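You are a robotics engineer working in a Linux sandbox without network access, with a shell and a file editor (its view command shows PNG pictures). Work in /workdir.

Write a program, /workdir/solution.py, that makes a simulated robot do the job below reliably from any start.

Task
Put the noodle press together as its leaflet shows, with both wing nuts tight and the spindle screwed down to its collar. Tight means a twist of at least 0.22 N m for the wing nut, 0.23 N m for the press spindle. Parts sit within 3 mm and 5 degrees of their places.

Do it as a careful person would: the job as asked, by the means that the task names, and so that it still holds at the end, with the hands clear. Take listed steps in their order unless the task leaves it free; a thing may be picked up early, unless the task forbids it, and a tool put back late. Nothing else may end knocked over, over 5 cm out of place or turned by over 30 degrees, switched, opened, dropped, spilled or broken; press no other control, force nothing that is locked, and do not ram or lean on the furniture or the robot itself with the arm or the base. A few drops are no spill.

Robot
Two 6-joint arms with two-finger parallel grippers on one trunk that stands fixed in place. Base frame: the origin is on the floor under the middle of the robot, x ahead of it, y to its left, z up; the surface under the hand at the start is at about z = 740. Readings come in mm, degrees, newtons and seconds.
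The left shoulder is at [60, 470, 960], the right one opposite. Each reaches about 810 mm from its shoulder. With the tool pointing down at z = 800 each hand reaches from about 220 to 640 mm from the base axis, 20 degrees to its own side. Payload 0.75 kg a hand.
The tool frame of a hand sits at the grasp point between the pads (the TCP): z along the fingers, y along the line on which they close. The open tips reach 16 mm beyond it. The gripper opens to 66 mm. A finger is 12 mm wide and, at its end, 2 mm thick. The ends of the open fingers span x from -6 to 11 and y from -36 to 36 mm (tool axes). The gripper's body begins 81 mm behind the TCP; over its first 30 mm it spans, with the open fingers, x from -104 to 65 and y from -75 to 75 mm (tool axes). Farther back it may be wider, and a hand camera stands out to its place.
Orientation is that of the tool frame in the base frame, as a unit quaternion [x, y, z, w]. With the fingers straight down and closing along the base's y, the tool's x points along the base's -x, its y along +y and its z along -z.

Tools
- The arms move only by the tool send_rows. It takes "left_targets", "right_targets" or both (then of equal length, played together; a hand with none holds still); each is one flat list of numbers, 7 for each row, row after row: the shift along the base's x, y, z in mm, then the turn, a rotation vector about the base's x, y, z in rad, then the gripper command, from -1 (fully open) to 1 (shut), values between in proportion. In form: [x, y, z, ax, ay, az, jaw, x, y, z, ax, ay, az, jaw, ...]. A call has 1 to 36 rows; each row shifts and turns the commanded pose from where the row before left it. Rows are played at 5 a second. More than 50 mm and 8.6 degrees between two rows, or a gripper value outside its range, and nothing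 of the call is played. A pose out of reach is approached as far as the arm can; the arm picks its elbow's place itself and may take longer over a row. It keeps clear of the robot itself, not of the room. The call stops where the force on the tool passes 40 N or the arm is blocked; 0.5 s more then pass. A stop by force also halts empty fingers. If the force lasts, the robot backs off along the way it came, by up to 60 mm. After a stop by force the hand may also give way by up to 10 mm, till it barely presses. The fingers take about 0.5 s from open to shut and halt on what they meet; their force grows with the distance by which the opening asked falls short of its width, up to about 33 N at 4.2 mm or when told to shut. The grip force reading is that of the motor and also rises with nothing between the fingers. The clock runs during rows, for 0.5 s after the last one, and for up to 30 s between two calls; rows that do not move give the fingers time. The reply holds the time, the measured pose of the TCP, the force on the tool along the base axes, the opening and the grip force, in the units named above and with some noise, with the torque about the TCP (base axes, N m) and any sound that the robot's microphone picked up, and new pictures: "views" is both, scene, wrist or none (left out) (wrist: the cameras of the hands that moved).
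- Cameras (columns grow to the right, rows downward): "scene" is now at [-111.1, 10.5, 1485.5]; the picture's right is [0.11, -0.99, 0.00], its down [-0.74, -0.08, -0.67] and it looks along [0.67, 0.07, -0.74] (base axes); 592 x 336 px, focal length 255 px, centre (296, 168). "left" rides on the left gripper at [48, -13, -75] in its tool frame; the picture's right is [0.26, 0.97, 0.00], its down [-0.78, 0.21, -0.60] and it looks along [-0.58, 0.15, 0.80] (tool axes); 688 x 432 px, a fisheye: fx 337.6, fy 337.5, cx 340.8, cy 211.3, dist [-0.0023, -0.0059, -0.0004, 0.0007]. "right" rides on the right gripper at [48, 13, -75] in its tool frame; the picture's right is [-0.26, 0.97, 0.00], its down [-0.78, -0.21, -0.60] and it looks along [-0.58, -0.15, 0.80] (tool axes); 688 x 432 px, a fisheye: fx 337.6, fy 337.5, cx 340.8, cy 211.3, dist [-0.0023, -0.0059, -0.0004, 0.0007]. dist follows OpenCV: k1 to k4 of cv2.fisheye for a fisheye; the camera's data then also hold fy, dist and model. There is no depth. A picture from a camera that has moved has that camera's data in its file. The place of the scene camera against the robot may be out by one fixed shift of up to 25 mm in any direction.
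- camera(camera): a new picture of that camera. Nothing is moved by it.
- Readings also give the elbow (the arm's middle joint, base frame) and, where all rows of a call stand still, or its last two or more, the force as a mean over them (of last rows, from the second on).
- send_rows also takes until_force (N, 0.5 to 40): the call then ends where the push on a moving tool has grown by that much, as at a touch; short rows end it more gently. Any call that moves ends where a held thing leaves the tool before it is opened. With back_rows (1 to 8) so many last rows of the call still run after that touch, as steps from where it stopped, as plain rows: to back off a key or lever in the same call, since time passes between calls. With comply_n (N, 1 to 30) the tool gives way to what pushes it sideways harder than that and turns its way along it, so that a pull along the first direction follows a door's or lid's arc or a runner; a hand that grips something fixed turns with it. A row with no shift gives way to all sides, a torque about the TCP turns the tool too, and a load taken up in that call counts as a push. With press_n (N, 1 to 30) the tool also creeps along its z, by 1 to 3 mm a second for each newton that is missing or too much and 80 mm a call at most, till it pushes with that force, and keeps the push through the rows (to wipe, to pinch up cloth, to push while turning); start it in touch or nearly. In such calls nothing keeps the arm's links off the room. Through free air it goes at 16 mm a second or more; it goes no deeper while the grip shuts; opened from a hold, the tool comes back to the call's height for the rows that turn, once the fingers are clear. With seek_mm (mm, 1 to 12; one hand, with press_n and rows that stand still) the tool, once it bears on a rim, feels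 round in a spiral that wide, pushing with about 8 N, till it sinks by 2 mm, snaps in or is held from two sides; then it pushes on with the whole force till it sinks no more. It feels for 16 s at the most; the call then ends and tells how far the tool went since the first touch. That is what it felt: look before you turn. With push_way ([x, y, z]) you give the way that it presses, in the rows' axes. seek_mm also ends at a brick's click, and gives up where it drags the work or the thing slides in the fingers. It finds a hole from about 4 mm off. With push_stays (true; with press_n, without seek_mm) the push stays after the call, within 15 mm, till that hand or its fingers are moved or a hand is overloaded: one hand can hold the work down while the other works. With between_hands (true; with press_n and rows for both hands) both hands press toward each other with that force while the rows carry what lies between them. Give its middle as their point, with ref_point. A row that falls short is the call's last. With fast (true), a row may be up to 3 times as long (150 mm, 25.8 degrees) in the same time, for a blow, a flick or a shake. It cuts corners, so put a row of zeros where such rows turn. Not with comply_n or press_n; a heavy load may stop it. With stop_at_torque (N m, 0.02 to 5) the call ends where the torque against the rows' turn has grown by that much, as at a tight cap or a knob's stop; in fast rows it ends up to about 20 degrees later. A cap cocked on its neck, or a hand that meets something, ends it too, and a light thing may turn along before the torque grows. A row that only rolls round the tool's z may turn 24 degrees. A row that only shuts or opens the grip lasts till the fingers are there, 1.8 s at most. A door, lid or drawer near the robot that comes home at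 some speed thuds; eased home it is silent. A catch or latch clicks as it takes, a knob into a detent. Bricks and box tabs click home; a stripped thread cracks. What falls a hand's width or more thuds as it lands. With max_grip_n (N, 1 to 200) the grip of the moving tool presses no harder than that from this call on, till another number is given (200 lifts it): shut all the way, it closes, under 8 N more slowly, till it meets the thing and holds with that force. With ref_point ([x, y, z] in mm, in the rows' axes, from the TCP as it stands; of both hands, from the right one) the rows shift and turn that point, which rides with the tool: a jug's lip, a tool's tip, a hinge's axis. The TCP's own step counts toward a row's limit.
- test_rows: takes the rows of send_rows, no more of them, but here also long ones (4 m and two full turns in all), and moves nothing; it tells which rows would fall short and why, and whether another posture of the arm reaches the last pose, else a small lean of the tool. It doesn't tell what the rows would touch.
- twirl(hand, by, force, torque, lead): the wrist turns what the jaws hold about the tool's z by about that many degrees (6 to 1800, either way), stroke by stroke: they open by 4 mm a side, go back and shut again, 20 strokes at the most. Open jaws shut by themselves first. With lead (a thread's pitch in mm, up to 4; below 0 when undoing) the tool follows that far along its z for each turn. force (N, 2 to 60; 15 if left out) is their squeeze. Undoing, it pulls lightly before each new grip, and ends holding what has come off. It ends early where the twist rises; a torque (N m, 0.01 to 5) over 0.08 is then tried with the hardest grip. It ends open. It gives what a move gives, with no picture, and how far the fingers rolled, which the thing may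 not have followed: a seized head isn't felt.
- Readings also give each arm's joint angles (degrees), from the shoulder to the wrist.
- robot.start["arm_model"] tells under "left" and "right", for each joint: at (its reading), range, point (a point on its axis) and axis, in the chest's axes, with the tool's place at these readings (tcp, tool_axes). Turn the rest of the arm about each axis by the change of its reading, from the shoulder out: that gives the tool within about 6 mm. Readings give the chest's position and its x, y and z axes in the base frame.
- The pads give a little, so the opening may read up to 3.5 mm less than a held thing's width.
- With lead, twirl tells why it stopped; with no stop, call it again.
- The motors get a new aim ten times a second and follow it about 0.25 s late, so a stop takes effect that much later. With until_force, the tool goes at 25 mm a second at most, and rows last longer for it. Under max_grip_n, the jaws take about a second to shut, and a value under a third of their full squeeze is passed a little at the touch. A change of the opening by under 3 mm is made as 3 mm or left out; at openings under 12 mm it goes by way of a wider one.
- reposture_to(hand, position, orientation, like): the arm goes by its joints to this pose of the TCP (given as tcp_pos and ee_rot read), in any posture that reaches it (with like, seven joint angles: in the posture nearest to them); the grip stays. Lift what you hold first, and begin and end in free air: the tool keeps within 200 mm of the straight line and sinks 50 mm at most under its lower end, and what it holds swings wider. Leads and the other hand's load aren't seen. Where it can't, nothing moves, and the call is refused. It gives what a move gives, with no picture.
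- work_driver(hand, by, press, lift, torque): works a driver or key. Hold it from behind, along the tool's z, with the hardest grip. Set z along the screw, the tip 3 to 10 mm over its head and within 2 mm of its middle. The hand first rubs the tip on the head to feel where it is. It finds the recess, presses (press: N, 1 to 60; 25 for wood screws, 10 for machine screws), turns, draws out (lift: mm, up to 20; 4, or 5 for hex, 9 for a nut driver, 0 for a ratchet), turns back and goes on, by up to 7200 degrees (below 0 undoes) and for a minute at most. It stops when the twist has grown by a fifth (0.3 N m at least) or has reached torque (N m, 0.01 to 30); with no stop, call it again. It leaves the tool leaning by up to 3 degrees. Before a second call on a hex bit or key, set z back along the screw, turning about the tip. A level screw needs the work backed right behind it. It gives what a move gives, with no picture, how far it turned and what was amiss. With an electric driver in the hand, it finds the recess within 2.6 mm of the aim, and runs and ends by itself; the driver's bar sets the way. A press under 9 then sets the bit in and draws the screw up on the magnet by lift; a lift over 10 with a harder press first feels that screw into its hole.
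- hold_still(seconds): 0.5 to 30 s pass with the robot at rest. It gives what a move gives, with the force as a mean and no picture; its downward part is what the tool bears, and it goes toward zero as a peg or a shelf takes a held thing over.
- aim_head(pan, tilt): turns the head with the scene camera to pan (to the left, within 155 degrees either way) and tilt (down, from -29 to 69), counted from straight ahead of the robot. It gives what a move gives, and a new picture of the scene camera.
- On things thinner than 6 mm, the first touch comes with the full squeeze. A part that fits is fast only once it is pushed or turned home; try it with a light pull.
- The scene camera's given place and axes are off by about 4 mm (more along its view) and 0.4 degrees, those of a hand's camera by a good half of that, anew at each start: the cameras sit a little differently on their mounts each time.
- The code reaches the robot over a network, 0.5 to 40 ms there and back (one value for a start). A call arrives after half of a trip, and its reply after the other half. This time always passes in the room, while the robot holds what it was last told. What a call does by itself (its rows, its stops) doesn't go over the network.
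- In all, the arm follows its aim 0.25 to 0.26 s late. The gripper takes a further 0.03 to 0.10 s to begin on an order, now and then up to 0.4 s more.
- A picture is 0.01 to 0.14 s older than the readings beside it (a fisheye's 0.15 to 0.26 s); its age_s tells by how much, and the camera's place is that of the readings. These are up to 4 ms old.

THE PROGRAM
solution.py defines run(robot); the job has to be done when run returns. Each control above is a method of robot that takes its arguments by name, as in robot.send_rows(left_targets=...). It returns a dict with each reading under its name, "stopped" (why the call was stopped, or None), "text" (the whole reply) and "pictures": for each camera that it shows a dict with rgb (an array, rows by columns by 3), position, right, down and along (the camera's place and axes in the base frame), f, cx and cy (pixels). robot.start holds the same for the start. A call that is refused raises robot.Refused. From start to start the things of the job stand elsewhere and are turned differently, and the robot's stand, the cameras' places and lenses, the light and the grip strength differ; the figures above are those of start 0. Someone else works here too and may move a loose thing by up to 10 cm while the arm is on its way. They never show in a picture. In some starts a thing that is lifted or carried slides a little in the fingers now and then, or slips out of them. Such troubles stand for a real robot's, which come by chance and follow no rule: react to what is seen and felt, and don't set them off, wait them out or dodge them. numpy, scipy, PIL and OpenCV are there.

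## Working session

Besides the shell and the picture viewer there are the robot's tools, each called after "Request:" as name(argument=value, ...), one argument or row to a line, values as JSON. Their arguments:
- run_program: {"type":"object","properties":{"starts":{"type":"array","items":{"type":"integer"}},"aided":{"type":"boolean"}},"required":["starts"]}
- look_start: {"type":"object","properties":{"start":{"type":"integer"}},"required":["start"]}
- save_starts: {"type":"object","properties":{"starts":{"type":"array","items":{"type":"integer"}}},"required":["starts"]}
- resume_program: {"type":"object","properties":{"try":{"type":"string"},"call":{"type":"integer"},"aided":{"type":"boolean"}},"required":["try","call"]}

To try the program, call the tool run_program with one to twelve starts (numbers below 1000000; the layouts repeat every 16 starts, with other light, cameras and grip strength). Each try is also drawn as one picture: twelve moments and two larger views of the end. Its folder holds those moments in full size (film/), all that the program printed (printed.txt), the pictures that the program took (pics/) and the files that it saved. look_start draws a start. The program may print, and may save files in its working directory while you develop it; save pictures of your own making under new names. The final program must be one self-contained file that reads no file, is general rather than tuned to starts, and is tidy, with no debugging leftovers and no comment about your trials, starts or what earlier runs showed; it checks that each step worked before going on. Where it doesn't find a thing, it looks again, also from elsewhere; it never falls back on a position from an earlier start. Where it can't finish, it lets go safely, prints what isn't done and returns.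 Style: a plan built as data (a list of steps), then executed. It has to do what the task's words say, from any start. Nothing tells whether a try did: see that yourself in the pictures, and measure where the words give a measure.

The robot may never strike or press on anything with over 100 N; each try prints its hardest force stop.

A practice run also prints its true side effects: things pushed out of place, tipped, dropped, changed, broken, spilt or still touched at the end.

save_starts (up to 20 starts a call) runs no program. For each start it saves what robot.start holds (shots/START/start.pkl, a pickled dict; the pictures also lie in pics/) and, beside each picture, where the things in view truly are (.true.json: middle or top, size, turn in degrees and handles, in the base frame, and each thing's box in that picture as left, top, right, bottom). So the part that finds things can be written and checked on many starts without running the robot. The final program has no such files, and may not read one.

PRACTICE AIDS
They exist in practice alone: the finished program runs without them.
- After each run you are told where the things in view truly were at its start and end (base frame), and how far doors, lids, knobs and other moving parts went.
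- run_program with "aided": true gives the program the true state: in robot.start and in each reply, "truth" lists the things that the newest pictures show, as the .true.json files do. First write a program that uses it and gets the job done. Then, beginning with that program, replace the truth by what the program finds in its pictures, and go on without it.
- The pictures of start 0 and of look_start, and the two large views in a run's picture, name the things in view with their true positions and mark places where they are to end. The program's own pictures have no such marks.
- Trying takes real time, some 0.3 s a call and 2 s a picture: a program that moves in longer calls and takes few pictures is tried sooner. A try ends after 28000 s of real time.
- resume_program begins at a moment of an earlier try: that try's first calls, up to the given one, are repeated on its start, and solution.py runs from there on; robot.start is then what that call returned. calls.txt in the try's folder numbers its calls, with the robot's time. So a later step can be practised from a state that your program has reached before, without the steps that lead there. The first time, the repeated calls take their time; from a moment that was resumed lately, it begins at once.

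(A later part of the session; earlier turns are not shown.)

```bash
cd /workdir && cat src/g_room.py src/h_rig.py src/i_grasps.py src/j_layout.py src/k_steps.py
```

```text
# ---------------------------------------------------------------- collisions
ROOMY = 15.0  # clearances are only told up to this


class Cloud:
    """Points on a moving thing, each with the margin that it should keep, sorted into small groups."""

    def __init__(self, points, margins):
        groups = [np.c_[points, np.broadcast_to(margins, len(points))]]
        while len(groups[0]) > 24:
            groups = [half for g in groups for half in np.array_split(g[np.argsort(g[:, np.ptp(g[:, :3], axis=0).argmax()])], 2)]
        self.groups = np.array([np.resize(g, (len(groups[0]), 4)) for g in groups])
        self.centres = self.groups[..., :3].mean(1)
        self.radii = (np.linalg.norm(self.groups[..., :3] - self.centres[:, None], axis=2) + self.groups[..., 3]).max(1)
        self.centre = self.centres.mean(0)
        self.radius = (np.linalg.norm(self.centres - self.centre, axis=1) + self.radii).max()

    def clearance(self, poses, bodies):
        """For each of many poses, the least room left between the points and the (shape, pose) bodies."""
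        least = np.full(len(poses), ROOMY)
        middles = poses[:, :3, :3] @ self.centre + poses[:, :3, 3]
        for shape, T in bodies:
            near = np.flatnonzero((shape.distance(apply(inv(T), middles)) < self.radius + ROOMY) & (least > -ROOMY))
            if not len(near):
                continue
            local = inv(T) @ poses[near]
            turn, shift = np.swapaxes(local[:, :3, :3], 1, 2), local[:, None, :3, 3]
            bound = shape.distance((self.centres @ turn + shift).reshape(-1, 3)).reshape(len(near), -1) - self.radii
            m, k = np.nonzero(bound < least[near, None])
            if len(m):
                points = self.groups[k, :, :3] @ turn[m] + shift[m]
                gaps = shape.distance(points.reshape(-1, 3)).reshape(len(m), -1) - self.groups[k, :, 3]
                np.minimum.at(least, near[m], gaps.min(1))
        return least


def finger_cloud(shape):
    fine, coarse = shape.surface(3.0), shape.surface(6.0)
    points = np.vstack([fine[fine[:, 2] > -12], coarse[coarse[:, 2] <= -12]])
    return Cloud(points, 1.0 + 0.05 * (16 - points[:, 2]))


FINGER_CLOUDS = {side: finger_cloud(shape) for side, shape in FINGERS.items()}
PALM_CLOUD = Cloud(PALM.surface(8.0), 6.0)
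FOREARM_CLOUD = Cloud(np.linspace(0, FOREARM, 16)[:, None] * Z, 45.0)
PART_CLOUDS = {kind: Cloud(shape.surface(7.0), 2.0) for kind, shape in KIT.items() if kind not in ("board", "base", "stand")}


def hand_bodies(tool, opening):
    return [(PALM, tool)] + [(FINGERS[side], tool @ pose(side * opening / 2 * Y)) for side in (1, -1)]


def hand_clearance(forearms, tools, opening, bodies):
    gaps = [FINGER_CLOUDS[side].clearance(tools @ pose(side * opening / 2 * Y), bodies) for side in (1, -1)]
    return np.min(gaps + [PALM_CLOUD.clearance(tools, bodies), FOREARM_CLOUD.clearance(forearms, bodies)], 0)


def strain(q):
    """How awkward postures are: 0 at ease, infinite where they mustn't be used."""
    degrees = np.degrees(q)
    block_inward = np.maximum(np.cos(q[..., 5]) * -1, 0)
    room = np.stack([(degrees[..., 2] - 29) / 20, (degrees[..., 4] - 14) / 20, (120 - 22 * block_inward - degrees[..., 4]) / 12,
                     np.degrees(np.minimum(q - JOINT_LOW, JOINT_HIGH - q)).min(-1) / 20 - 0.2], -1)
    return np.where(room.min(-1) < 0, np.inf, np.sum(np.maximum(1 - room, 0) ** 2, -1))


LEVERS = np.array([500, 500, 400, 150, 200, 80.0])  # about how many mm a joint moves the hand for each radian


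def stretch(a, b, step=10.0):
    """Postures on the straight way from a to b in joint space."""
    return np.linspace(a, b, 2 + int(np.linalg.norm((b - a) * LEVERS) / step))


def find_way(start, goal, free):
    """Postures to pass on the way from start to goal, or None. free(postures) tells which are allowed."""
    if free(stretch(start, goal)).all():
        return [start, goal]
    random = np.random.default_rng(0)
    trees = [[(start, None)], [(goal, None)]]

    def grow(tree, target):
        k = np.argmin(np.linalg.norm((np.array([node[0] for node in tree]) - target) * LEVERS, axis=1))
        way = stretch(tree[k][0], target)
        ok = free(way)
        last = len(way) - 1 if ok.all() else np.argmin(ok) - 2
        if last > 0:
            tree.append((way[last], k))
        return tree[-1][0] if last > 0 else None, ok.all()

    def branch(tree):
        way, k = [], len(tree) - 1
        while k is not None:
            way.append(tree[k][0])
            k = tree[k][1]
        return way

    for turn in range(400):
        raised = np.radians([0, -12, 0, 0, 0, 0])
        target = start + random.random() * (goal - start) + raised + random.normal(size=6) * (60 + turn) / LEVERS
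        reached, _ = grow(trees[turn % 2], target)
        if reached is not None and grow(trees[1 - turn % 2], reached)[1]:
            way = branch(trees[0])[::-1] + branch(trees[1])[1:]
            short = [way[0]]
            while len(way) > 1:
                k = next(k for k in range(len(way) - 1, 0, -1) if k == 1 or free(stretch(way[0], way[k])).all())
                way = way[k:]
                short.append(way[0])
            return short
    return None


# -------------------------------------------------------- the robot, as a rig
FULL_OPENING = 66.0


class Setback(Exception):
    """Something didn't go as planned; the step may be tried again."""


class Arm:
    """An arm's readings, and what it was last told.

    Friction leaves each joint short of its command by its play; side (-1 to 1) is where in the play it stands.
    aim is where the joints would be if nothing held the hand back.
    """
    PLAY = np.radians([0.25, 0.75, 0.4, 0.25, 0.2, 0.35])
    SWING = np.radians([0.7, 1.0, 0.8, 1.0, 0.8, 0.8])  # a turn that surely frees a joint

    def __init__(self, hand, reply):
        self.hand = hand
        self.q = self.aim = read_joints(hand, reply)
        self.side = np.zeros(6)
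        self.opening, self.width = FULL_OPENING, reply[hand + "_gripper_width"]
        self.held = None
        self.mounts = []  # readings of the camera's pose in the tool frame

    def rows(self, path):
        """Rows that take the joints along a path of postures, with the play taken up ahead of time."""
        rows = []
        for q in path:
            before = forward(self.hand, self.aim + self.PLAY * self.side)
            moves = np.abs(q - self.aim) * LEVERS > 0.12
            self.side, self.aim = np.where(moves, np.sign(q - self.aim), self.side), np.where(moves, q, self.aim)
            step = difference(forward(self.hand, self.aim + self.PLAY * self.side), before)
            rows.append([*step, 1 - 2 * self.opening / FULL_OPENING])
        return rows


def eased(length, step):
    """Shares of a way that start and end slowly and are at most one step apart."""
    n = int(np.ceil(length / step)) + 2 * (length > 0.5 * step) + (length == 0)
    speeds = np.minimum(np.minimum(np.arange(1, n + 1), np.arange(n, 0, -1) ** 1.5), 3)
    return np.cumsum(speeds) / speeds.sum()


def between(A, B, shares):
    """Poses on the straight way from A to B."""
    d = difference(B, A)
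    return np.array([pose(A[:3, 3] + s * d[:3], Rotation.from_rotvec(s * d[3:]).as_matrix() @ A[:3, :3]) for s in shares])


class Rig:
    """Moves the arms, takes pictures, and keeps what is believed about the robot and the things around it."""

    def __init__(self, robot):
        self.robot, self.reply = robot, robot.start
        self.arms = {hand: Arm(hand, robot.start) for hand in HANDS}
        self.belief = None
        self.things = {}  # name: (shape, pose) of all that is at rest
        self.keep_out = []  # (shape, pose) of spaces that the arms stay out of
        self.landmarks = []  # names of the things that pictures are located by

    def call(self, name, **arguments):
        self.reply = getattr(self.robot, name)(**arguments)
        for hand, arm in self.arms.items():
            q, arm.width = read_joints(hand, self.reply), self.reply[hand + "_gripper_width"]
            if self.belief and np.abs(q - arm.q).max() > 1e-3:
                self.belief.moved(hand, np.linalg.norm(q - arm.q))
            arm.q = q
        return self.reply

    # Where things are.
    def tool(self, hand, x=None):
        return self.belief.tool(hand, self.arms[hand].q, x)

    def carried(self, hand, x=None):
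        return self.tool(hand, x) @ self.belief.grip(hand, x)

    def arm_bodies(self, hand):
        arm = self.arms[hand]
        forearm, tool = self.belief.links(hand, arm.q)
        upper = pose(shoulder(hand), align(Z, forearm[:3, 3] - shoulder(hand)))
        return hand_bodies(tool, arm.width) + [(LINK, forearm), (LINK, upper)]

    def held_bodies(self, hands=HANDS):
        return [(KIT[kind_of(self.arms[hand].held)], self.carried(hand)) for hand in hands if self.arms[hand].held]

    def obstacles(self, but=()):
        return self.keep_out + [body for name, body in self.things.items() if name not in but]

    def clearance(self, hand, q, opening=None, but=()):
        """The room that an arm, with what it holds, has in each of these postures."""
        arm, bodies = self.arms[hand], self.obstacles(but) + self.arm_bodies(other(hand)) + self.held_bodies([other(hand)])
        forearms, tools = self.belief.links(hand, q)
        room = hand_clearance(forearms, tools, arm.width if opening is None else opening, bodies)
        if arm.held:
            room = np.minimum(room, PART_CLOUDS[kind_of(arm.held)].clearance(tools @ self.belief.grip(hand), bodies))
        return room

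    # Moving.
    def play(self, hand, path, still=1, touching=False, **options):
        """Sends an arm along a path. True if it wasn't stopped. With touching, a lag is put down to contact."""
        arm = self.arms[hand]
        rows = arm.rows([*path] + [path[-1] if len(path) else arm.aim] * still)
        for part in np.array_split(rows, (len(rows) + 35) // 36):
            reply = self.call("send_rows", **{hand + "_targets": part.ravel().tolist()}, **options)
            if reply["stopped"] or "out of reach" in reply["text"]:
                arm.aim, arm.side = arm.q, np.zeros(6)
                return False
        if not touching and len(path):
            arm.aim = arm.q
        return True

    def travel(self, hand, goal, speed=40.0):
        """Takes an arm to a posture, round all that is in the way."""
        arm = self.arms[hand]
        ends = np.array([arm.aim, goal])
        room_at_ends = np.minimum(self.clearance(hand, ends), ROOMY) - 0.5

        def free(q):
            away = np.linalg.norm((q[:, None] - ends) * LEVERS, axis=2)
            needed = np.minimum((room_at_ends + 0.1 * away).min(1), ROOMY - 1)
            return (self.clearance(hand, q) > needed) & (np.isfinite(strain(q)) | (away.min(1) < 60))

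        way = find_way(arm.aim, goal, free)
        if way is None:
            raise Setback("no free way for the %s arm" % hand)
        path = []
        for a, b in zip(way, way[1:]):
            tools = forward(hand, np.linspace(a, b, 11))
            steps = np.array([difference(B, A) for A, B in zip(tools, tools[1:])])
            length = 10 * max(np.linalg.norm(steps[:, :3], axis=1).max(), 380 * np.linalg.norm(steps[:, 3:], axis=1).max())
            path += [a + s * (b - a) for s in eased(length, speed)]
        if not self.play(hand, path):
            raise Setback("the %s arm was stopped on its way" % hand)

    def line(self, hand, goal, speed=15.0):
        """The path that takes the tool straight to a pose."""
        start = self.belief.tool(hand, self.arms[hand].aim)
        d = difference(goal, start)
        length = max(np.linalg.norm(d[:3]), 200 * np.linalg.norm(d[3:]))
        return self.belief.joints(hand, between(start, goal, eased(length, speed)))

    def glide(self, hand, goal, speed=15.0, **options):
        return self.play(hand, self.line(hand, goal, speed), **options)

    def settle(self, hand, goal, within=1.2, tries=5, back=Z):
        """Brings the tool to a pose in free air. Each try comes in the same way, so that friction errs alike."""
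        arm, q = self.arms[hand], self.belief.joints(hand, goal)
        away = self.belief.joints(hand, shifted(goal, 12 * back)) - q
        away = np.where(away < 0, -1, 1) * np.maximum(np.abs(away), arm.SWING)
        for _ in range(tries):
            d = difference(goal, self.tool(hand))
            height = d[:3] @ back
            if np.linalg.norm(d[:3] - height * back) < within and abs(height) < 2 * within and np.linalg.norm(d[3:]) < within / 80:
                return True
            self.play(hand, [(arm.aim + q + away) / 2] + [q + share * away for share in (1, 1, 0.75, 0.5, 0.3, 0.15, 0.05, 0)])
        return False

    def fingers(self, hand, opening, **options):
        self.arms[hand].opening = float(np.clip(opening, 0, FULL_OPENING))
        self.play(hand, [], still=3, **options)

    # Looking.
    def picture(self, camera, reply=None):
        """A view whose camera(x) gives its camera's pose for a state x of the belief."""
        if reply is None and camera == "scene":
            reply = self.robot.camera(camera=camera)
        elif reply is None:
            self.play(camera, [], views="wrist")
            reply = self.reply
        view, belief = View(reply["pictures"][camera]), self.belief
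        view.owner = camera
        if camera == "scene":
            read = view.pose
            view.camera = lambda x: read @ twist(belief.part(camera, "mount", x))
        else:
            q, mounts = self.arms[camera].q, self.arms[camera].mounts
            mounts.append(inv(forward(camera, q)) @ view.pose)
            mount = mounts[0] @ twist(np.mean([untwist(inv(mounts[0]) @ T) for T in mounts], 0))
            view.camera = lambda x: belief.tool(camera, q, x) @ mount @ twist(belief.part(camera, "mount", x))
        return self.place(view)

    def place(self, view):
        view.pose = view.camera(self.belief.x)
        view.blockers = [(shape, T, 2.5) for hand in HANDS for shape, T in self.arm_bodies(hand)
                         if hand != view.owner or shape in FINGERS.values()]
        return view

    def gauge(self, view):
        """Corrects the place of a hand's camera by the outline of its own, empty fingers."""
        hand = view.owner

        def measure(spread):
            fit = Fit([view], hand_bodies(self.tool(hand), self.arms[hand].width)[1:], self.tool(hand), spread).search()
            return fit if fit.share > 0.5 else None

        view.blockers = []
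        fit = self.belief.observe(lambda x: inv(view.camera(x)) @ self.tool(hand, x), measure)
        self.place(view)
        return fit

    def locate(self, view):
        """Corrects the belief by the landmarks in a view. Gives the fit, or None if they didn't show."""
        bodies = [self.things[name] for name in self.landmarks]
        others = [body for name, body in self.things.items() if name not in self.landmarks] + self.held_bodies()
        frame = self.things["base"][1] @ pose(100 * Z)

        def measure(spread):
            fit = Fit([view], bodies, frame, spread, others).search()
            return fit if fit.support > 25 and fit.share > 0.3 else None

        fit = self.belief.observe(lambda x: inv(view.camera(x)) @ frame, measure)
        self.place(view)
        return fit

    def watch(self, view, hand):
        """Corrects the belief by what a view shows of the part in a hand."""
        def measure(spread):
            fit = Fit([view], self.held_bodies([hand]), self.carried(hand), spread, list(self.things.values())).search()
            return fit if fit.support > 10 and fit.share > 0.25 else None

        fit = self.belief.observe(lambda x: inv(view.camera(x)) @ self.carried(hand, x), measure)
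        self.place(view)
        return fit

    def look(self, camera):
        """Takes a picture, and corrects the belief by all that it shows."""
        view = self.picture(camera)
        view.located = self.locate(view)
        view.watched = {hand: self.watch(view, hand) for hand in HANDS if self.arms[hand].held}
        return view

    def match(self, view, shape, guess, spread, but=()):
        """Fits a shape near a guess; spread is in base axes, about the shape's middle."""
        frame = pose(apply(guess, shape.centre))
        doubt = self.belief.doubt(lambda x: inv(view.camera(x)) @ frame)
        spread = np.linalg.cholesky(doubt + spread @ spread.T + 1e-10 * np.eye(6))
        others = [body for name, body in self.things.items() if name not in but] + self.held_bodies()
        return Fit([view], [(shape, guess)], frame, spread, others).search()


def other(hand):
    return HANDS[1 - HANDS.index(hand)]


def kind_of(name):
    return name.split()[0]


# -------------------------------------------------------------------- grasps
PAD = np.array([3.5, 0, 8.0])  # the middle of a finger's end, in the tool frame


def spins(count):
    return np.array([pose(R=rot(Z, 360 * k / count)) for k in range(count)])


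class Handling:
    """How a kind of part can be held. The fingers always close along its x.

    points: the (y, z) that the pads may take; leans: the tool's angles from the part's axis;
    turns: how often the part is alike in a full turn; drop: how far it is lowered into its place.
    """

    def __init__(self, width, points, leans, turns, drop, two_ended=False, rests=()):
        self.width, self.drop = width, drop
        self.opening = min(width + 16, FULL_OPENING)
        self.likes = spins(turns)
        if two_ended:
            self.likes = np.vstack([self.likes, self.likes @ about(np.array([0, 0, two_ended / 2]), rot(X, 180))])
        self.rests = [np.eye(4), *rests]
        self.grasps, self.costs = [], []
        for y, z, cost in points:
            for lean in sorted({sign * lean for lean in leans for sign in (1, -1)}):
                self.grasps.append(pose((0, y, z), rot(X, lean) @ np.c_[Y, X, -Z]) @ pose(-PAD))
                self.costs.append(cost + 0.3 * (lean / 60) ** 2)
        self.grasps, self.costs = np.array(self.grasps), np.array(self.costs)


def lying(radius, middle):
    return pose(radius * Z, rot(X, 90)) @ pose(-middle * Z)


HANDLING = {
    "cradle": Handling(62, [(y, 12, (y / 50) ** 2) for y in range(-80, 81, 10)], range(0, 56, 5), 2, 160),
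    "die": Handling(58, [(0, 20, 0), (0, 18, 0)], range(0, 71, 10), 24, 22),
    "barrel": Handling(48.8, [(0, 63, 0), (0, 50, 0.1)], range(0, 91, 10), 24, 30, 75, [lying(24.4, 37.5)]),
    "piston": Handling(41, [(0, 53, 0)], range(0, 91, 10), 24, 50, rests=[lying(20.5, 29)]),
    "sleeve": Handling(21.4, [(0, 78, 0), (0, 60, 0.2)], range(0, 91, 10), 24, 145, 90, [lying(10.7, 45)]),
    "bar": Handling(32, [(y, 12, (y / 50) ** 2) for y in range(-45, 46, 15)], range(0, 56, 5), 2, 40),
    "nut": Handling(40, [(y, 16, 0.2 * abs(y)) for y in (-3, 0, 3)], range(0, 126, 5), 2, 20, rests=[lying(9, 11)]),
    "spindle": Handling(16, [(y, 73, abs(y) / 50) for y in (-15, 0, 15)], range(0, 56, 10), 2, 45),
}


def ease(rig, hand, kind, parts, grasps, rises, bodies, opening):
    """What it costs to hold parts at these poses by these grasps, and at some heights above them (parts x grasps)."""
    tools = (parts[:, None] @ grasps).reshape(-1, 4, 4)
    cost = np.where(tools[:, 2, 2] < -0.1, 0.0, np.inf)
    postures = []
    for rise in rises:
        postures.append(rig.belief.joints(hand, pose(rise * Z) @ tools))
        cost = np.maximum(cost, strain(postures[-1]) + np.where(np.abs(postures[-1] - postures[0]).max(1) < 1.2, 0, np.inf))
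    room = np.full(len(tools), ROOMY)
    for q in postures:
        ok = np.flatnonzero(np.isfinite(cost) & (room > 0))
        if len(ok):
            room[ok] = np.minimum(room[ok], hand_clearance(*rig.belief.links(hand, q[ok]), opening, bodies))
    cost = np.where(room > 0, cost + 0.6 * np.exp(-np.maximum(room, 0) / 3), np.inf)
    return cost.reshape(len(parts), len(grasps))


def clear_of_palm(kind):
    """Which grasps keep the part itself away from the gripper's body."""
    return PALM_CLOUD.clearance(HANDLING[kind].grasps, [(KIT[kind], np.eye(4))]) > 0


class Carry:
    """A way to move a part: with this hand, taking it as if it stood at start, by this grasp, to end."""

    def __init__(self, cost, hand, start, grasp, end, final):
        self.cost, self.hand, self.start, self.grasp, self.end, self.final = cost, hand, start, grasp, end, final


def plan_carry(rig, name, start, ends, spots, lift=30.0, shunned=()):
    """The best way to bring a part to one of the ends or, failing that, to a spot from which it can be brought there."""
    kind = kind_of(name)
    how, bodies = HANDLING[kind], rig.obstacles(but=[name])
    usable = clear_of_palm(kind)
    grasps, own_cost = how.grasps[usable], how.costs[usable]
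    starts = start @ how.likes
    taking = {hand: ease(rig, hand, kind, starts, grasps, (0, lift / 2, lift), bodies, how.opening) for hand in HANDS}
    heights = np.linspace(0, how.drop, 2 + int(how.drop / 30))
    putting = {hand: ease(rig, hand, kind, ends, grasps, heights, bodies, how.opening - 6) for hand in HANDS}
    plans = []
    for hand in HANDS:
        cost = taking[hand].min(0) + putting[hand].min(0) + own_cost
        k = cost.argmin()
        plans.append(Carry(cost[k], hand, starts[taking[hand][:, k].argmin()], grasps[k], ends[putting[hand][:, k].argmin()], True))
    best = min(plans, key=lambda plan: plan.cost)
    if best.cost < STOP_OVER:
        return best
    flats = spins(24)
    for spot in spots:
        for rest in how.rests:
            rests = pose(spot) @ flats @ rest
            alike = (rests[:, None] @ how.likes).reshape(-1, 4, 4)
            same, which = np.unique(alike.round(2).reshape(len(alike), -1) + 0.0, axis=0, return_index=True, return_inverse=True)[1:]
            there = {hand: ease(rig, hand, kind, alike[same], grasps, (0, 30), bodies, how.opening)[which.ravel()]
                     .reshape(len(rests), len(how.likes), -1) for hand in HANDS}
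            onward = np.min([(there[hand] + putting[hand].min(0) + own_cost).min((1, 2)) for hand in HANDS], 0)
            onward = np.minimum(onward, 4 * STOP_OVER + np.min([there[hand].min((1, 2)) for hand in HANDS], 0))
            for hand in HANDS:
                cost = there[hand] + taking[hand].min(0) + own_cost + onward[:, None, None] + STOP_OVER
                r, s, k = np.unravel_index(cost.argmin(), cost.shape)
                plans.append(Carry(cost[r, s, k], hand, starts[taking[hand][:, k].argmin()], grasps[k], rests[r] @ how.likes[s], False))
    best = min(plans, key=lambda plan: plan.cost)
    if not np.isfinite(best.cost):
        raise Setback("no way to take the " + name)
    return best


STOP_OVER = 2.5  # the cost of setting a part down on the way


# ---------------------------------------------------------------- the bench
BOARD_TOP, TABLE_TOP = 752.0, 740.0
ROD = 70.0
SEATS = {  # where each part ends, from the middle of the base's underside
    "cradle": (0, 0, 75), "die": (0, 0, 81), "barrel": (0, 0, 89.5), "piston": (0, 0, 89.5),
    "sleeve left": (0, ROD, 89), "sleeve right": (0, -ROD, 89), "bar": (0, 0, 179),
    "nut left": (0, ROD, 195), "nut right": (0, -ROD, 195), "spindle": (0, 0, 159)}


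def keep_out_zones(base):
    """The table, the robot's own deck and arm mounts, and what lies beyond the board's far and left edges."""
    leaflet, heap = Shape(), Shape()
    leaflet.hull(np.array([(x, y, z) for y in (-300, 340) for x, z in ((185, -12), (400, -12), (250, 260), (400, 260))]), WHITE)
    heap.drum(95, -12, 135, RED, (167, 530))
    zones = [(block((-300, -1200, 640), (1200, 1200, TABLE_TOP)), np.eye(4)), (block((-300, -620, 640), (180, 620, 840)), np.eye(4)),
             (leaflet, base), (heap, base)]
    return zones + [(block((-75, -75, -130), (75, 75, 50)), pose(shoulder(hand))) for hand in HANDS]


def free_spots(rig, name, count=3):
    """Places on the board, within easy reach of both hands, with the most room around them."""
    base = rig.things["base"][1]
    grid = apply(base, [(x, y, 0) for x in range(-140, 141, 20) for y in range(-340, 341, 20)])
    bodies = rig.keep_out[1:] + [body for key, body in rig.things.items() if key not in (name, "board")]
    room = np.min([shape.distance(apply(inv(T), grid + lift * Z)) for shape, T in bodies for lift in (5, 15)], 0)
    size = KIT[kind_of(name)].radius
    far = np.max([np.linalg.norm(grid - shoulder(hand), axis=1) for hand in HANDS], 0)
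    score = np.minimum(room - size, 50) - 0.3 * np.maximum(far - 580, 0) - 1000 * (room < size + 15)
    spots = []
    for _ in range(count):
        spots.append(grid[score.argmax()])
        score = score - 1000 * (np.linalg.norm(grid - spots[-1], axis=1) < 90)
    return spots


# --------------------------------------------------------------- handling
def rest_posture(hand):
    return np.radians([-10 if hand == "left" else 10, -25, 115, 0, 80, 0])


def park(rig, hand):
    if np.linalg.norm((rig.arms[hand].q - rest_posture(hand)) * LEVERS) > 60:
        rig.travel(hand, rest_posture(hand))


def vantage(rig, hand, point, elevation, distance, across=None):
    """A posture in which a hand's camera has a free view of a point, if it can be across a given direction."""
    grid = np.meshgrid(np.arange(0, 360, 20), np.minimum(elevation + np.array([-12, 0, 12, 25]), 88),
                       distance * np.array([1, 1.25, 1.6, 2.1]), [18, 36, 54], np.arange(0, 360, 30))
    azimuth, up, far, aim, roll = (g.ravel() for g in grid)
    angles = np.c_[azimuth, -90 - up, roll, aim]
    R = Rotation.from_euler("ZYZ", angles[:, :3], degrees=True).as_matrix()
    eyes = point - far[:, None] * R[:, :, 2]
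    tools = np.tile(np.eye(4), (len(R), 1, 1))
    tools[:, :3, :3] = R @ turns(1, np.radians(aim))
    tools[:, :3, 3] = eyes - tools[:, :3, :3] @ rig.arms[hand].mounts[0][:3, 3]
    q = rig.belief.joints(hand, tools)
    cost = strain(q) + 2 * np.log(far / distance) + ((up - elevation) / 25) ** 2 + 0.2 * (aim > 40)
    cost += np.linalg.norm((q - rig.arms[hand].q) * LEVERS, axis=1) / 2000
    if across is not None:
        cost += 2 * (unit(R[:, :2, 2]) @ unit(across[:2])) ** 2
    order = np.argsort(cost)[:min(1500, np.isfinite(cost).sum())]
    order = order[rig.clearance(hand, q[order]) > ROOMY - 1]
    for shape, T in rig.arm_bodies(other(hand)) + rig.keep_out:
        depth = shape.cast(apply(inv(T), point), unit(eyes[order] - point) @ T[:3, :3], 3.0)[0]
        cost[order] += 3 * (depth < far[order])
    if not len(order):
        raise Setback("no place to look from")
    return q[order[cost[order].argmin()]]


def refind(rig, hand, name, mm, degrees):
    """Looks at a resting part again, and corrects its pose."""
    view = rig.look(hand)
    shape, T = rig.things[name]
    fit = rig.match(view, shape, T, spread_of((mm, mm, 0.5), (0.3, 0.3, degrees)), but=[name])
    if fit.share < 0.25:
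        raise Setback("the %s is not where it was" % name)
    rig.things[name] = shape, fit.pose
    return fit


def take(rig, name, plan):
    hand, arm, how = plan.hand, rig.arms[plan.hand], HANDLING[kind_of(name)]
    shape, T = rig.things[name]
    held = inv(T) @ plan.start @ plan.grasp
    above = apply(T, shape.corners)[:, 2].max() - apply(T @ held, PAD)[2] + 14
    turning = 0 if len(how.likes) > 2 else 1

    def target(rise):
        return shifted(rig.things[name][1] @ held, rise * Z)

    park(rig, other(hand))
    arm.opening = how.opening
    rig.travel(hand, rig.belief.joints(hand, target(above + 35)))
    refind(rig, hand, name, 6, 5 * turning)
    rig.glide(hand, target(above + 3))
    rig.settle(hand, target(above), 1.0, 2)
    refind(rig, hand, name, 1.5, 1.5 * turning)
    rig.settle(hand, target(above - 3))
    rig.glide(hand, target(1), 6.0)
    rig.settle(hand, target(0), 1.0, 2)
    rig.fingers(hand, 0)
    if not how.width - 5 < arm.width < how.width + 3:
        raise Setback("the fingers missed the " + name)
    del rig.things[name]
    arm.held = name
    rig.belief.take(hand, inv(plan.grasp), spread_of((1.5, 0.4, 1.5), (1.5, 4, 1.5)))
```

```bash
cd /workdir && cat exp/harness.py exp/e12.py exp/e13.py devv.py dev.py ov.py tplan.py sag.py
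```

```text
# ---- development harness
import pickle, time, os, traceback
np.set_printoptions(precision=2, suppress=True, linewidth=200)
NAMES={'press base':'base','noodle press board':'board','drying stand':'stand','press spindle':'spindle','spacer sleeve':'sleeve','cradle plate':'cradle','cross bar':'bar','noodle die':'die','press barrel':'barrel','piston':'piston','wing nut':'nut'}
def truth_things(things):
    out={}; multi={'sleeve':[],'nut':[]}
    for t in things:
        n=NAMES.get(t['name'])
        if not n: continue
        yaw=t['yaw']+90*(n in('base','board','stand','cradle','bar','spindle')); h=t['size'][2]
        T=pose(t['centre'],rot(Z,yaw)@rot(X,t['tilt']))@pose((0,0,-h/2 if n!='board' else 6))
        if t['tilt']==0 and n!='board': T[2,3]=t['foot_top_z'][0]
        if n in multi: multi[n].append(T)
        else: out[n]=(KIT[n],T)
    for n,L in multi.items():
        for side,T in zip(('left','right'),sorted(L,key=lambda T:-T[1,3])): out[n+' '+side]=(KIT[n],T)
    return out
DEV=dict(n=0,log=[])
_call=Rig.call
def call(self,name,**a):
    r=_call(self,name,**a); DEV['n']+=1
    DEV['log'].append((DEV['n'],name,a,{k:(v if k!='pictures' else {c:{x:y for x,y in p.items() if x!='rgb'} for c,p in v.items()}) for k,v in r.items()}))
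    if r['stopped'] or 'out of reach' in r['text']: print(' #%d'%DEV['n'],name,'STOPPED',r['stopped'],[l for l in r['text'].split('\n') if 'reach' in l])
    snd=[l for l in r['text'].split('\n') if 'sound' in l or 'heard' in l]
    if snd: print(' #%d'%DEV['n'],snd)
    return r
Rig.call=call
def overlay(rig,view,tag=''):
    im=cv2.resize(np.clip(view.rgb,0,255).astype('uint8')[...,::-1],None,fx=2,fy=2,interpolation=cv2.INTER_CUBIC)
    e=Edges(view,list(rig.things.values())+rig.held_bodies())
    if len(e):
        off,q=e.match(1.5)
        for p,o,qq in zip(e.uv,off,q): cv2.circle(im,tuple(int(x) for x in np.rint((p+0.5)*2-0.5)),1,(0,255,0) if qq*np.exp(-o*o/2)>0.3 else (255,0,255),-1)
    cv2.imwrite('ov%03d%s.jpg'%(DEV['n'],tag),im if view.owner=='scene' else im[::-1,::-1],[1,88])
def fs(f): return 'none' if f is None else '%.2f/%.0f z%.1f'%(f.share,f.support,np.linalg.norm(f.z))
def ps(T,ref=None):
    if ref is not None: T=inv(ref)@T
    return '%s %s'%(T[:3,3].round(1),np.degrees(rotvec(T)).round(1))
def truth_of(rig,name):
    return [(t['centre'],t['yaw'],t['tilt']) for t in rig.reply.get('truth',[]) if NAMES.get(t['name'])==kind_of(name)]
_look=Rig.look
def look(self,camera):
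    v=_look(self,camera); s=' #%d look %s loc %s'%(DEV['n'],camera,fs(v.located))
    for h,f in v.watched.items():
        T=self.carried(h); sh=KIT[kind_of(self.arms[h].held)]
        s+=' | %s %s mid %s truth %s'%(self.arms[h].held,fs(f),ps(T@pose(sh.centre)),truth_of(self,self.arms[h].held))
    print(s); overlay(self,v); return v
Rig.look=look
_match=Rig.match
def match(self,view,shape,guess,spread,but=()):
    f=_match(self,view,shape,guess,spread,but); print('    match',but,fs(f),ps(f.pose@pose(shape.centre))); return f
Rig.match=match
_settle=Rig.settle
def settle(self,hand,goal,within=1.2,tries=5,back=Z):
    errs=[]
    for _ in range(tries+1):
        d=difference(goal,self.tool(hand)); errs.append('%.1f|%.0f'%(np.linalg.norm(d[:3]-(d[:3]@back)*back),-d[:3]@back))
        if _==tries: ok=False; break
        ok=_settle(self,hand,goal,within,1,back)
        if ok: break
    print('    settle',' '.join(errs)); return ok
Rig.settle=settle
def checkpoint(rig,tag,**extra):
    st={k:v for k,v in rig.__dict__.items() if k not in('robot','reply','things','keep_out','arms','belief')}
    pickle.dump(dict(st=st,things={k:v[1] for k,v in rig.things.items()},arms={h:a.__dict__ for h,a in rig.arms.items()},belief=rig.belief.__dict__,n=DEV['n'],extra=extra),open('cp_%s.pkl'%tag,'wb'))
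    print('CHECKPOINT',tag,'call',DEV['n'])
def restore(robot,path):
    c=pickle.load(open('/workdir/runs/'+path,'rb')); rig=Rig(robot); rig.__dict__.update(c['st'])
    rig.things={k:(KIT[kind_of(k)],T) for k,T in c['things'].items()}; rig.keep_out=keep_out_zones(rig.things['base'][1])
    for h,d in c['arms'].items(): rig.arms[h].__dict__.update(d)
    for h,a in rig.arms.items():
        q=read_joints(h,robot.start)
        if np.abs(q-a.q).max()>0.02: a.q=a.aim=q; print('resynced',h)
    rig.belief=Belief(np.eye(6)); rig.belief.__dict__.update(c['belief']); DEV['n']=c['n']
    return rig,c['extra']
def truth_rig(robot):
    rig=Rig(robot); rig.belief=Belief(np.eye(6)*1e-9); rig.things=truth_things(robot.start['truth'])
    base=rig.things['base'][1]; rig.things['stand']=(KIT['stand'],base@pose((70,-255,0))); rig.keep_out=keep_out_zones(base); rig.landmarks=['base','board']
    for h in HANDS:
        v=rig.picture(h,robot.start); g=rig.gauge(v); f=rig.locate(v); print(h,'gauge',fs(g),rig.belief.part(h,'mount')[:3],'loc',fs(f)); overlay(rig,v,h)
    return rig
def run(robot):
    t=time.time()
    try: main(robot)
    except Exception: print(traceback.format_exc()[-1500:])
    pickle.dump(DEV['log'],open('log.pkl','wb')); print('real time %.0f s, calls %d'%(time.time()-t,DEV['n']))
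def main(robot):
    rig=truth_rig(robot); base=rig.things['base'][1]; name='cradle'; h='left'; arm=rig.arms[h]
    T=rig.things[name][1]
    if T[1,1]<0: T=T@pose(R=rot(Z,180)); rig.things[name]=(KIT[name],T)
    G=pose((-27.6,-1,9.5),rot(X,-22)@np.c_[Y,X,-Z])@pose(-PAD)
    def target(r): return shifted(rig.things[name][1]@G,r*Z)
    park(rig,'right'); arm.opening=26
    rig.travel(h,rig.belief.joints(h,target(55))); refind(rig,h,name,6,5)
    rig.glide(h,target(22),8); refind(rig,h,name,2,2); rig.settle(h,target(20),1.5,3)
    rig.glide(h,target(-1),5,touching=True); print('down',ps(rig.tool(h),target(0)))
    rig.fingers(h,0); print('width',arm.width,rig.reply[h+'_grasp_force'],ps(rig.tool(h),target(0)))
    G1=inv(rig.things[name][1])@rig.tool(h)
    del rig.things[name]; arm.held=name; rig.belief.take(h,inv(G1),spread_of((1.5,2,1.5),(2,2,3)))
    arm.aim=arm.q
    rig.glide(h,shifted(rig.tool(h),50*Z),8)
    rig.look(h); print('grip',ps(inv(rig.belief.grip(h)),G))
    rig.travel(h,rig.belief.joints(h,base@pose((0,0,250))@inv(rig.belief.grip(h))),25)
    rig.travel('right',vantage(rig,'right',apply(base,(0,-30,210)),10,170,Y))
    rig.look('right'); print('grip',ps(inv(rig.belief.grip(h)),G))
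    def target(r,d=(0,0)): return base@pose((d[0],d[1],210+r))@inv(rig.belief.grip(h))
    def st(tag): print(tag,ps(rig.carried(h),base@pose(210*Z)),np.degrees(arm.q[2]).round())
    rig.settle(h,target(10)); rig.look('right'); rig.look(h)
    checkpoint(rig,'hover')
    for d in [(0,0),(0,0),(2,0),(-2,0),(0,2),(0,-2),(2.5,2.5),(-2.5,2.5)]:
        rig.settle(h,target(8,d)); st('hover %s'%(d,)); T0=rig.tool(h)
        for k in range(3):
            a=np.arange(13)*2*np.pi/6; r=[0,2.5,4][k]*np.r_[0,np.ones(11),0]
            pts=np.c_[r*np.cos(a),r*np.sin(a)][:(5 if k==0 else 13)]
            rows=np.c_[np.diff(pts,axis=0),np.zeros((len(pts)-1,4)),np.ones(len(pts)-1)]
            t0=rig.reply['clock']; rep=rig.call('send_rows',left_targets=rows.ravel().tolist(),press_n=2,push_way=[0,0,-1]); st('  press %d %.1fs'%(k,rep['clock']-t0))
            if rig.carried(h)[2,3]-base[2,3]<205: break
        arm.aim=arm.q; rig.glide(h,shifted(rig.tool(h),(base[2,3]+228-rig.carried(h)[2,3])*Z),8); st('  up')
    rig.belief.loosen(h,'grip',spread_of(1,(3,3,1)))
    rig.look('right'); print('grip',ps(inv(rig.belief.grip(h)),G))
def main(robot):
    rig,_=restore(robot,'018_start2/cp_hover.pkl'); base=rig.things['base'][1]; h='left'; arm=rig.arms[h]
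    def target(r,d=(0,0)): return base@pose((1.2+d[0],-0.2+d[1],210+r))@inv(rig.belief.grip(h))
    def st(tag): print(tag,ps(rig.carried(h),base@pose((1.2,-0.2,210))))
    for d in [(2,0),(-2,0),(0,2),(0,-2),(2,2),(-2,2)]:
        rig.settle(h,target(8,d)); st('hover %s'%(d,))
        t0=rig.reply['clock']; r=rig.call('send_rows',left_targets=[0,0,0,0,0,0,1]*2,press_n=2,seek_mm=4,push_way=[0,0,-1]); st('  seek %.1fs %s'%(r['clock']-t0,[l for l in r['text'].split('\n') if 'touch' in l or 'seek' in l]))
        arm.aim=arm.q; T=rig.carried(h); rig.glide(h,target(T[2,3]-base[2,3]-210+5),6); rig.glide(h,target(18),8); st('  up')
    rig.belief.loosen(h,'grip',spread_of(1,(3,3,1))); g=rig.belief.grip(h)
    rig.look(h); print('grip',ps(rig.belief.grip(h),g))
import dev,pickle,time; G=dev.load(); globals().update(G)
def toolpose(r,h): return pose(r[h+'_tcp_pos'],Rotation.from_quat(r[h+'_ee_rot']).as_matrix())
def mkview(r,h):
    v=View(r['pictures'][h]); v.hand=h; v.read=v.pose.copy(); v.r=r
    if h!='scene':
        v.tool=toolpose(r,h); v.mount=inv(v.tool)@v.pose; v.w=r[h+'_gripper_width']; setpose(v,v.pose)
    return v
def setpose(v,T):
    v.pose=T
    if v.hand!='scene': v.blockers=[(FINGERS[s],T@inv(v.mount)@pose(s*Y*v.w/2),2.5) for s in(1,-1)]
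def truth_bodies(things,K=None):
    K=K or KIT; out={}
    for t in things:
        n={'press base':'base','noodle press board':'board','drying stand':'stand','press spindle':'spindle','spacer sleeve':'sleeve','cradle plate':'cradle','cross bar':'bar','noodle die':'die','press barrel':'barrel','piston':'piston','wing nut':'nut'}.get(t['name'])
        if not n: continue
        c=np.array(t['centre']); yaw=t['yaw']; h=t['size'][2]
        if n in('base','board','stand','cradle','bar','spindle'): yaw+=90
        R=rot(Z,yaw)@rot(X,t['tilt'])
        T=pose(c,R)@pose((0,0,-h/2 if n!='board' else 6))
        if t['tilt']==0 and n!='board': T[2,3]=t['foot_top_z'][0]
        k=n
        while k in out: k+="'"
        out[k]=(K[n],T)
    return out
def draw(v,bodies,others=(),sc=2,box=None,gam=1):
    im=np.clip(v.rgb,0,255)[...,::-1]
    im=cv2.resize(((im/255)**gam*255).astype('uint8'),None,fx=sc,fy=sc,interpolation=cv2.INTER_CUBIC)
    e=Edges(v,bodies,others)
    if len(e):
        off,q=e.match(1.5)
        for p,o,qq in zip(e.uv,off,q):
            cv2.circle(im,tuple(int(x) for x in np.rint((p+0.5)*sc-0.5)),1,(0,255,0) if qq*np.exp(-o*o/2)>0.3 else (255,0,255),-1)
    if isinstance(box,str) and len(e):
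        c=(e.uv.min(0)+e.uv.max(0))/2; r=np.ptp(e.uv,axis=0).max()/2+12; box=np.r_[np.maximum(c-r,0),c+r].astype(int)
    if box is not None and not isinstance(box,str): im=im[int(box[1]*sc):int(box[3]*sc),int(box[0]*sc):int(box[2]*sc)]
    return im if v.hand=='scene' else im[::-1,::-1].copy()
def sheet(ims,cols,size,out='pics/a.png',labels=None):
    r=[]
    for i,a in enumerate(ims):
        k=min(size[0]/a.shape[1],size[1]/a.shape[0]); a=cv2.resize(a,(min(size[0],int(a.shape[1]*k)),min(size[1],int(a.shape[0]*k))),interpolation=cv2.INTER_AREA)
        a=np.pad(a,((0,size[1]-a.shape[0]),(0,size[0]-a.shape[1]),(0,0)))
        if labels: cv2.putText(a,str(labels[i]),(3,14),0,0.45,(0,255,255),1)
        r.append(a)
    while len(r)%cols: r.append(0*r[0])
    cv2.imwrite('/workdir/'+out,np.vstack([np.hstack(r[i:i+cols]) for i in range(0,len(r),cols)]))
# dev helpers: load all src modules into one namespace
import glob,pickle,json,sys,os,time
def load(upto='zz'):
    g={}
    for f in sorted(glob.glob('/workdir/src/*.py')):
        if os.path.basename(f)[:len(upto)]<=upto: exec(compile(open(f).read(),f,'exec'),g)
    g['np'].set_printoptions(precision=2,suppress=True,linewidth=180)
    return g
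import sys,cv2,glob,numpy as np
# ov.py run cols scale n[:x0,y0,x1,y1] ...   (overlays of a run; box in the 688x432 picture as shown)
run=sorted(glob.glob('/workdir/runs/%s*'%sys.argv[1]))[-1]; cols=int(sys.argv[2]); sc=float(sys.argv[3]); ims=[]
for a in sys.argv[4:]:
    n,_,box=a.partition(':')
    if n[0]=='p':
        f=glob.glob(run+'/pics/%03d*.png'%int(n[1:]))[0]; im=cv2.resize(cv2.imread(f),None,fx=2,fy=2,interpolation=cv2.INTER_CUBIC); im=im if 'scene' in f else im[::-1,::-1]
    else: im=cv2.imread(sorted(glob.glob(run+'/ov%s*.jpg'%n.zfill(3)))[0])
    if box: x0,y0,x1,y1=[2*int(v) for v in box.split(',')]; im=im[y0:y1,x0:x1]
    im=cv2.resize(im,None,fx=sc/2,fy=sc/2,interpolation=cv2.INTER_AREA if sc<2 else cv2.INTER_CUBIC); cv2.putText(im,n,(3,14),0,0.5,(0,255,255),1); ims.append(im)
H,W=max(i.shape[0] for i in ims),max(i.shape[1] for i in ims)
ims=[np.pad(i,((0,H-i.shape[0]),(0,W-i.shape[1]),(0,0))) for i in ims]
while len(ims)%cols: ims.append(0*ims[0])
cv2.imwrite('/workdir/pics/a.png',np.vstack([np.hstack(ims[i:i+cols]) for i in range(0,len(ims),cols)]))
from devv import *
import json,sys
def all_truth(s):
    seen={}
    for c in ['scene','left','right']:
        for t in json.load(open(f'shots/{s}/pics/000_{c}.true.json'))['things']: seen[(t['name'],tuple(t.get('centre',[])))]=t
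    return list(seen.values())
def named(things):
    B=truth_bodies(things); out={}
    for k,b in B.items():
        n=k.strip("'")
        if n in('sleeve','nut'): continue
        out[n]=b
    for n in('sleeve','nut'):
        L=sorted([b for k,b in B.items() if k.strip("'")==n],key=lambda b:-b[1][1,3])
        for side,b in zip(('left','right'),L): out[n+' '+side]=b
    return out
class Fake:
    def __init__(s,st): s.start=st
def mkrig(s):
    rig=Rig(Fake(pickle.load(open(f'shots/{s}/start.pkl','rb')))); rig.belief=Belief(np.eye(6)*1e-9)
    rig.things=named(all_truth(s)); base=rig.things['base'][1]; rig.things['stand']=(KIT['stand'],base@pose((70,-255,0)))
    rig.keep_out=keep_out_zones(base); return rig
def tell(p):
    G=p.grasp; a,b=p.start@G,p.end@G; pt=apply(G,PAD)
    return '%s %.1f%s y%.0f z%.0f lean %.0f | take tilt %.0f az %.0f put tilt %.0f az %.0f'%(p.hand[0],p.cost,'' if p.final else ' VIA %s'%p.end[:3,3].round(),pt[1],pt[2],np.degrees(np.arctan2(G[1,2],-G[2,2])),angle_between(a[:3,2],-Z),yaw_of(-a[:3,2]),angle_between(b[:3,2],-Z),yaw_of(-b[:3,2]))
if __name__=='__main__':
  for s in map(int,sys.argv[1:]):
    rig=mkrig(s); base=rig.things['base'][1]; print('--',s,base[:2,3])
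    for name,seat in SEATS.items():
        if name not in rig.things: rig.things[name]=(KIT[kind_of(name)],base@pose(seat)); continue
        kind=kind_of(name); ends=base@pose(seat)@spins(2 if kind in('cradle','bar') else 24)
        if kind=='piston': ends=pose(30*Z)@ends
        if kind=='nut': ends=pose(22*Z)@ends
        if kind=='spindle': ends=pose(30*Z)@ends
        for hop in range(4):
            t=time.time()
            try: p=plan_carry(rig,name,rig.things[name][1],ends,free_spots(rig,name),lift={'sleeve':70,'spindle':45}.get(kind,30))
            except Setback as e: print('  ',name,'FAIL'); break
            print('  ',name,tell(p),'%.1fs'%(time.time()-t)); rig.things[name]=(KIT[kind],p.end)
            if p.final: break
        rig.things[name]=(KIT[kind],base@pose(seat))
from devv import *
import sys,glob,json
from scipy.optimize import least_squares
np.set_printoptions(precision=3,suppress=True,linewidth=200)
rows=[]; keys=[]
for run,(a,b) in {'009_start9':(99,99),'010_start9':(0,0),'011_start9':(999,999),'012_start3':(999,999),'014_start3':(10,99),'018_start2':(8,99)}.items():
    s=run.split('start')[-1]; L=pickle.load(open('runs/'+run+'/log.pkl','rb')); st=pickle.load(open(f'shots/{s}/start.pkl','rb'))
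    for h in HANDS:
        T=forward(h,read_joints(h,st)); keys.append((run,h)); R0=T[:3,:3]; P=[inverse(h,T)]
        for n,name,arg,r in L:
            if r['stopped'] or 'press_n' in arg or (run[:3]=='010' and n>12) or (run[:3] in('011','012') and n>6 and h=='left'): break
            if h+'_targets' not in arg: continue
            n0=len(P)
            for w in np.array(arg[h+'_targets']).reshape(-1,7): T=pose(T[:3,3]+w[:3],Rotation.from_rotvec(w[3:6]).as_matrix()@T[:3,:3]); P.append(inverse(h,T))
            A=np.array(P); 
            if np.abs(A[-1]-A[n0-1]).max()<0.01 and np.abs(A[n0:]-A[-1]).max()<0.01: continue
            d=np.zeros(6)
            for j in range(6):
                k=np.flatnonzero(np.abs(A[:,j]-A[-1,j])>np.radians(2.2 if j==1 else 1.2))
                if len(k):
                    sg=np.sign(A[-1,j]-A[k[-1],j])
                    if ((A[k[-1]:,j]-A[-1,j])*sg).max()<0.001: d[j]=sg
            q=read_joints(h,r); rows.append((len(keys)-1,h,T,q,d,1.0*(h=='left' and run[:3]!='010' and a<=n<=b)))
print(len(rows))
K=np.array([43,265,227,10,37,10.4])
def feats(h,q):
    J=jacobian(h,q); tip=J[2]/1000; z=forward(h,q)[:3,2]; wrist=tip-0.2*np.cross(J[3:].T,z)[:,2]; return tip,wrist,np.cross(J[3:].T,forward(h,q)[:3,0])[:,2]
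F=[feats(r[1],r[3]) for r in rows]
def res(p,show=False):
    out=[]
    for (k,h,T,q,d,w),(tip,wr,side) in zip(rows,F):
        o=p[20+6*k:26+6*k]; C=pose(T[:3,3]+o[:3],T[:3,:3]@Rotation.from_rotvec(o[3:]/57.3).as_matrix())
        tau=np.array([0,p[0],p[1],0,0,0])*wr+p[2]*(tip-wr)+p[3]*w*tip+p[4]*side/100
        play=p[5:11]+p[11]*np.abs(wr)*np.array([0,1,0,0,0,0])+p[12]*np.abs(wr)*np.array([0,0,1,0,0,0])
        out.append((np.degrees(inverse(h,C)-q)-np.degrees(tau/K)-play*d)*(d!=0))
    if show: return np.array(out)
    return np.r_[np.ravel(out),p[20:]*0.01]
s=least_squares(res,np.zeros(20+6*len(keys)),loss='soft_l1',f_scale=0.2); p=s.x
print('w1,w2,whand,wpart,side',p[:5],'play',p[5:11],'load play',p[11:13]); R=res(p,True); print('rms',np.sqrt((R**2).sum(0)/(R!=0).sum(0)),(R!=0).sum(0)); print(p[20:].reshape(-1,6).round(1)[-6:])
```

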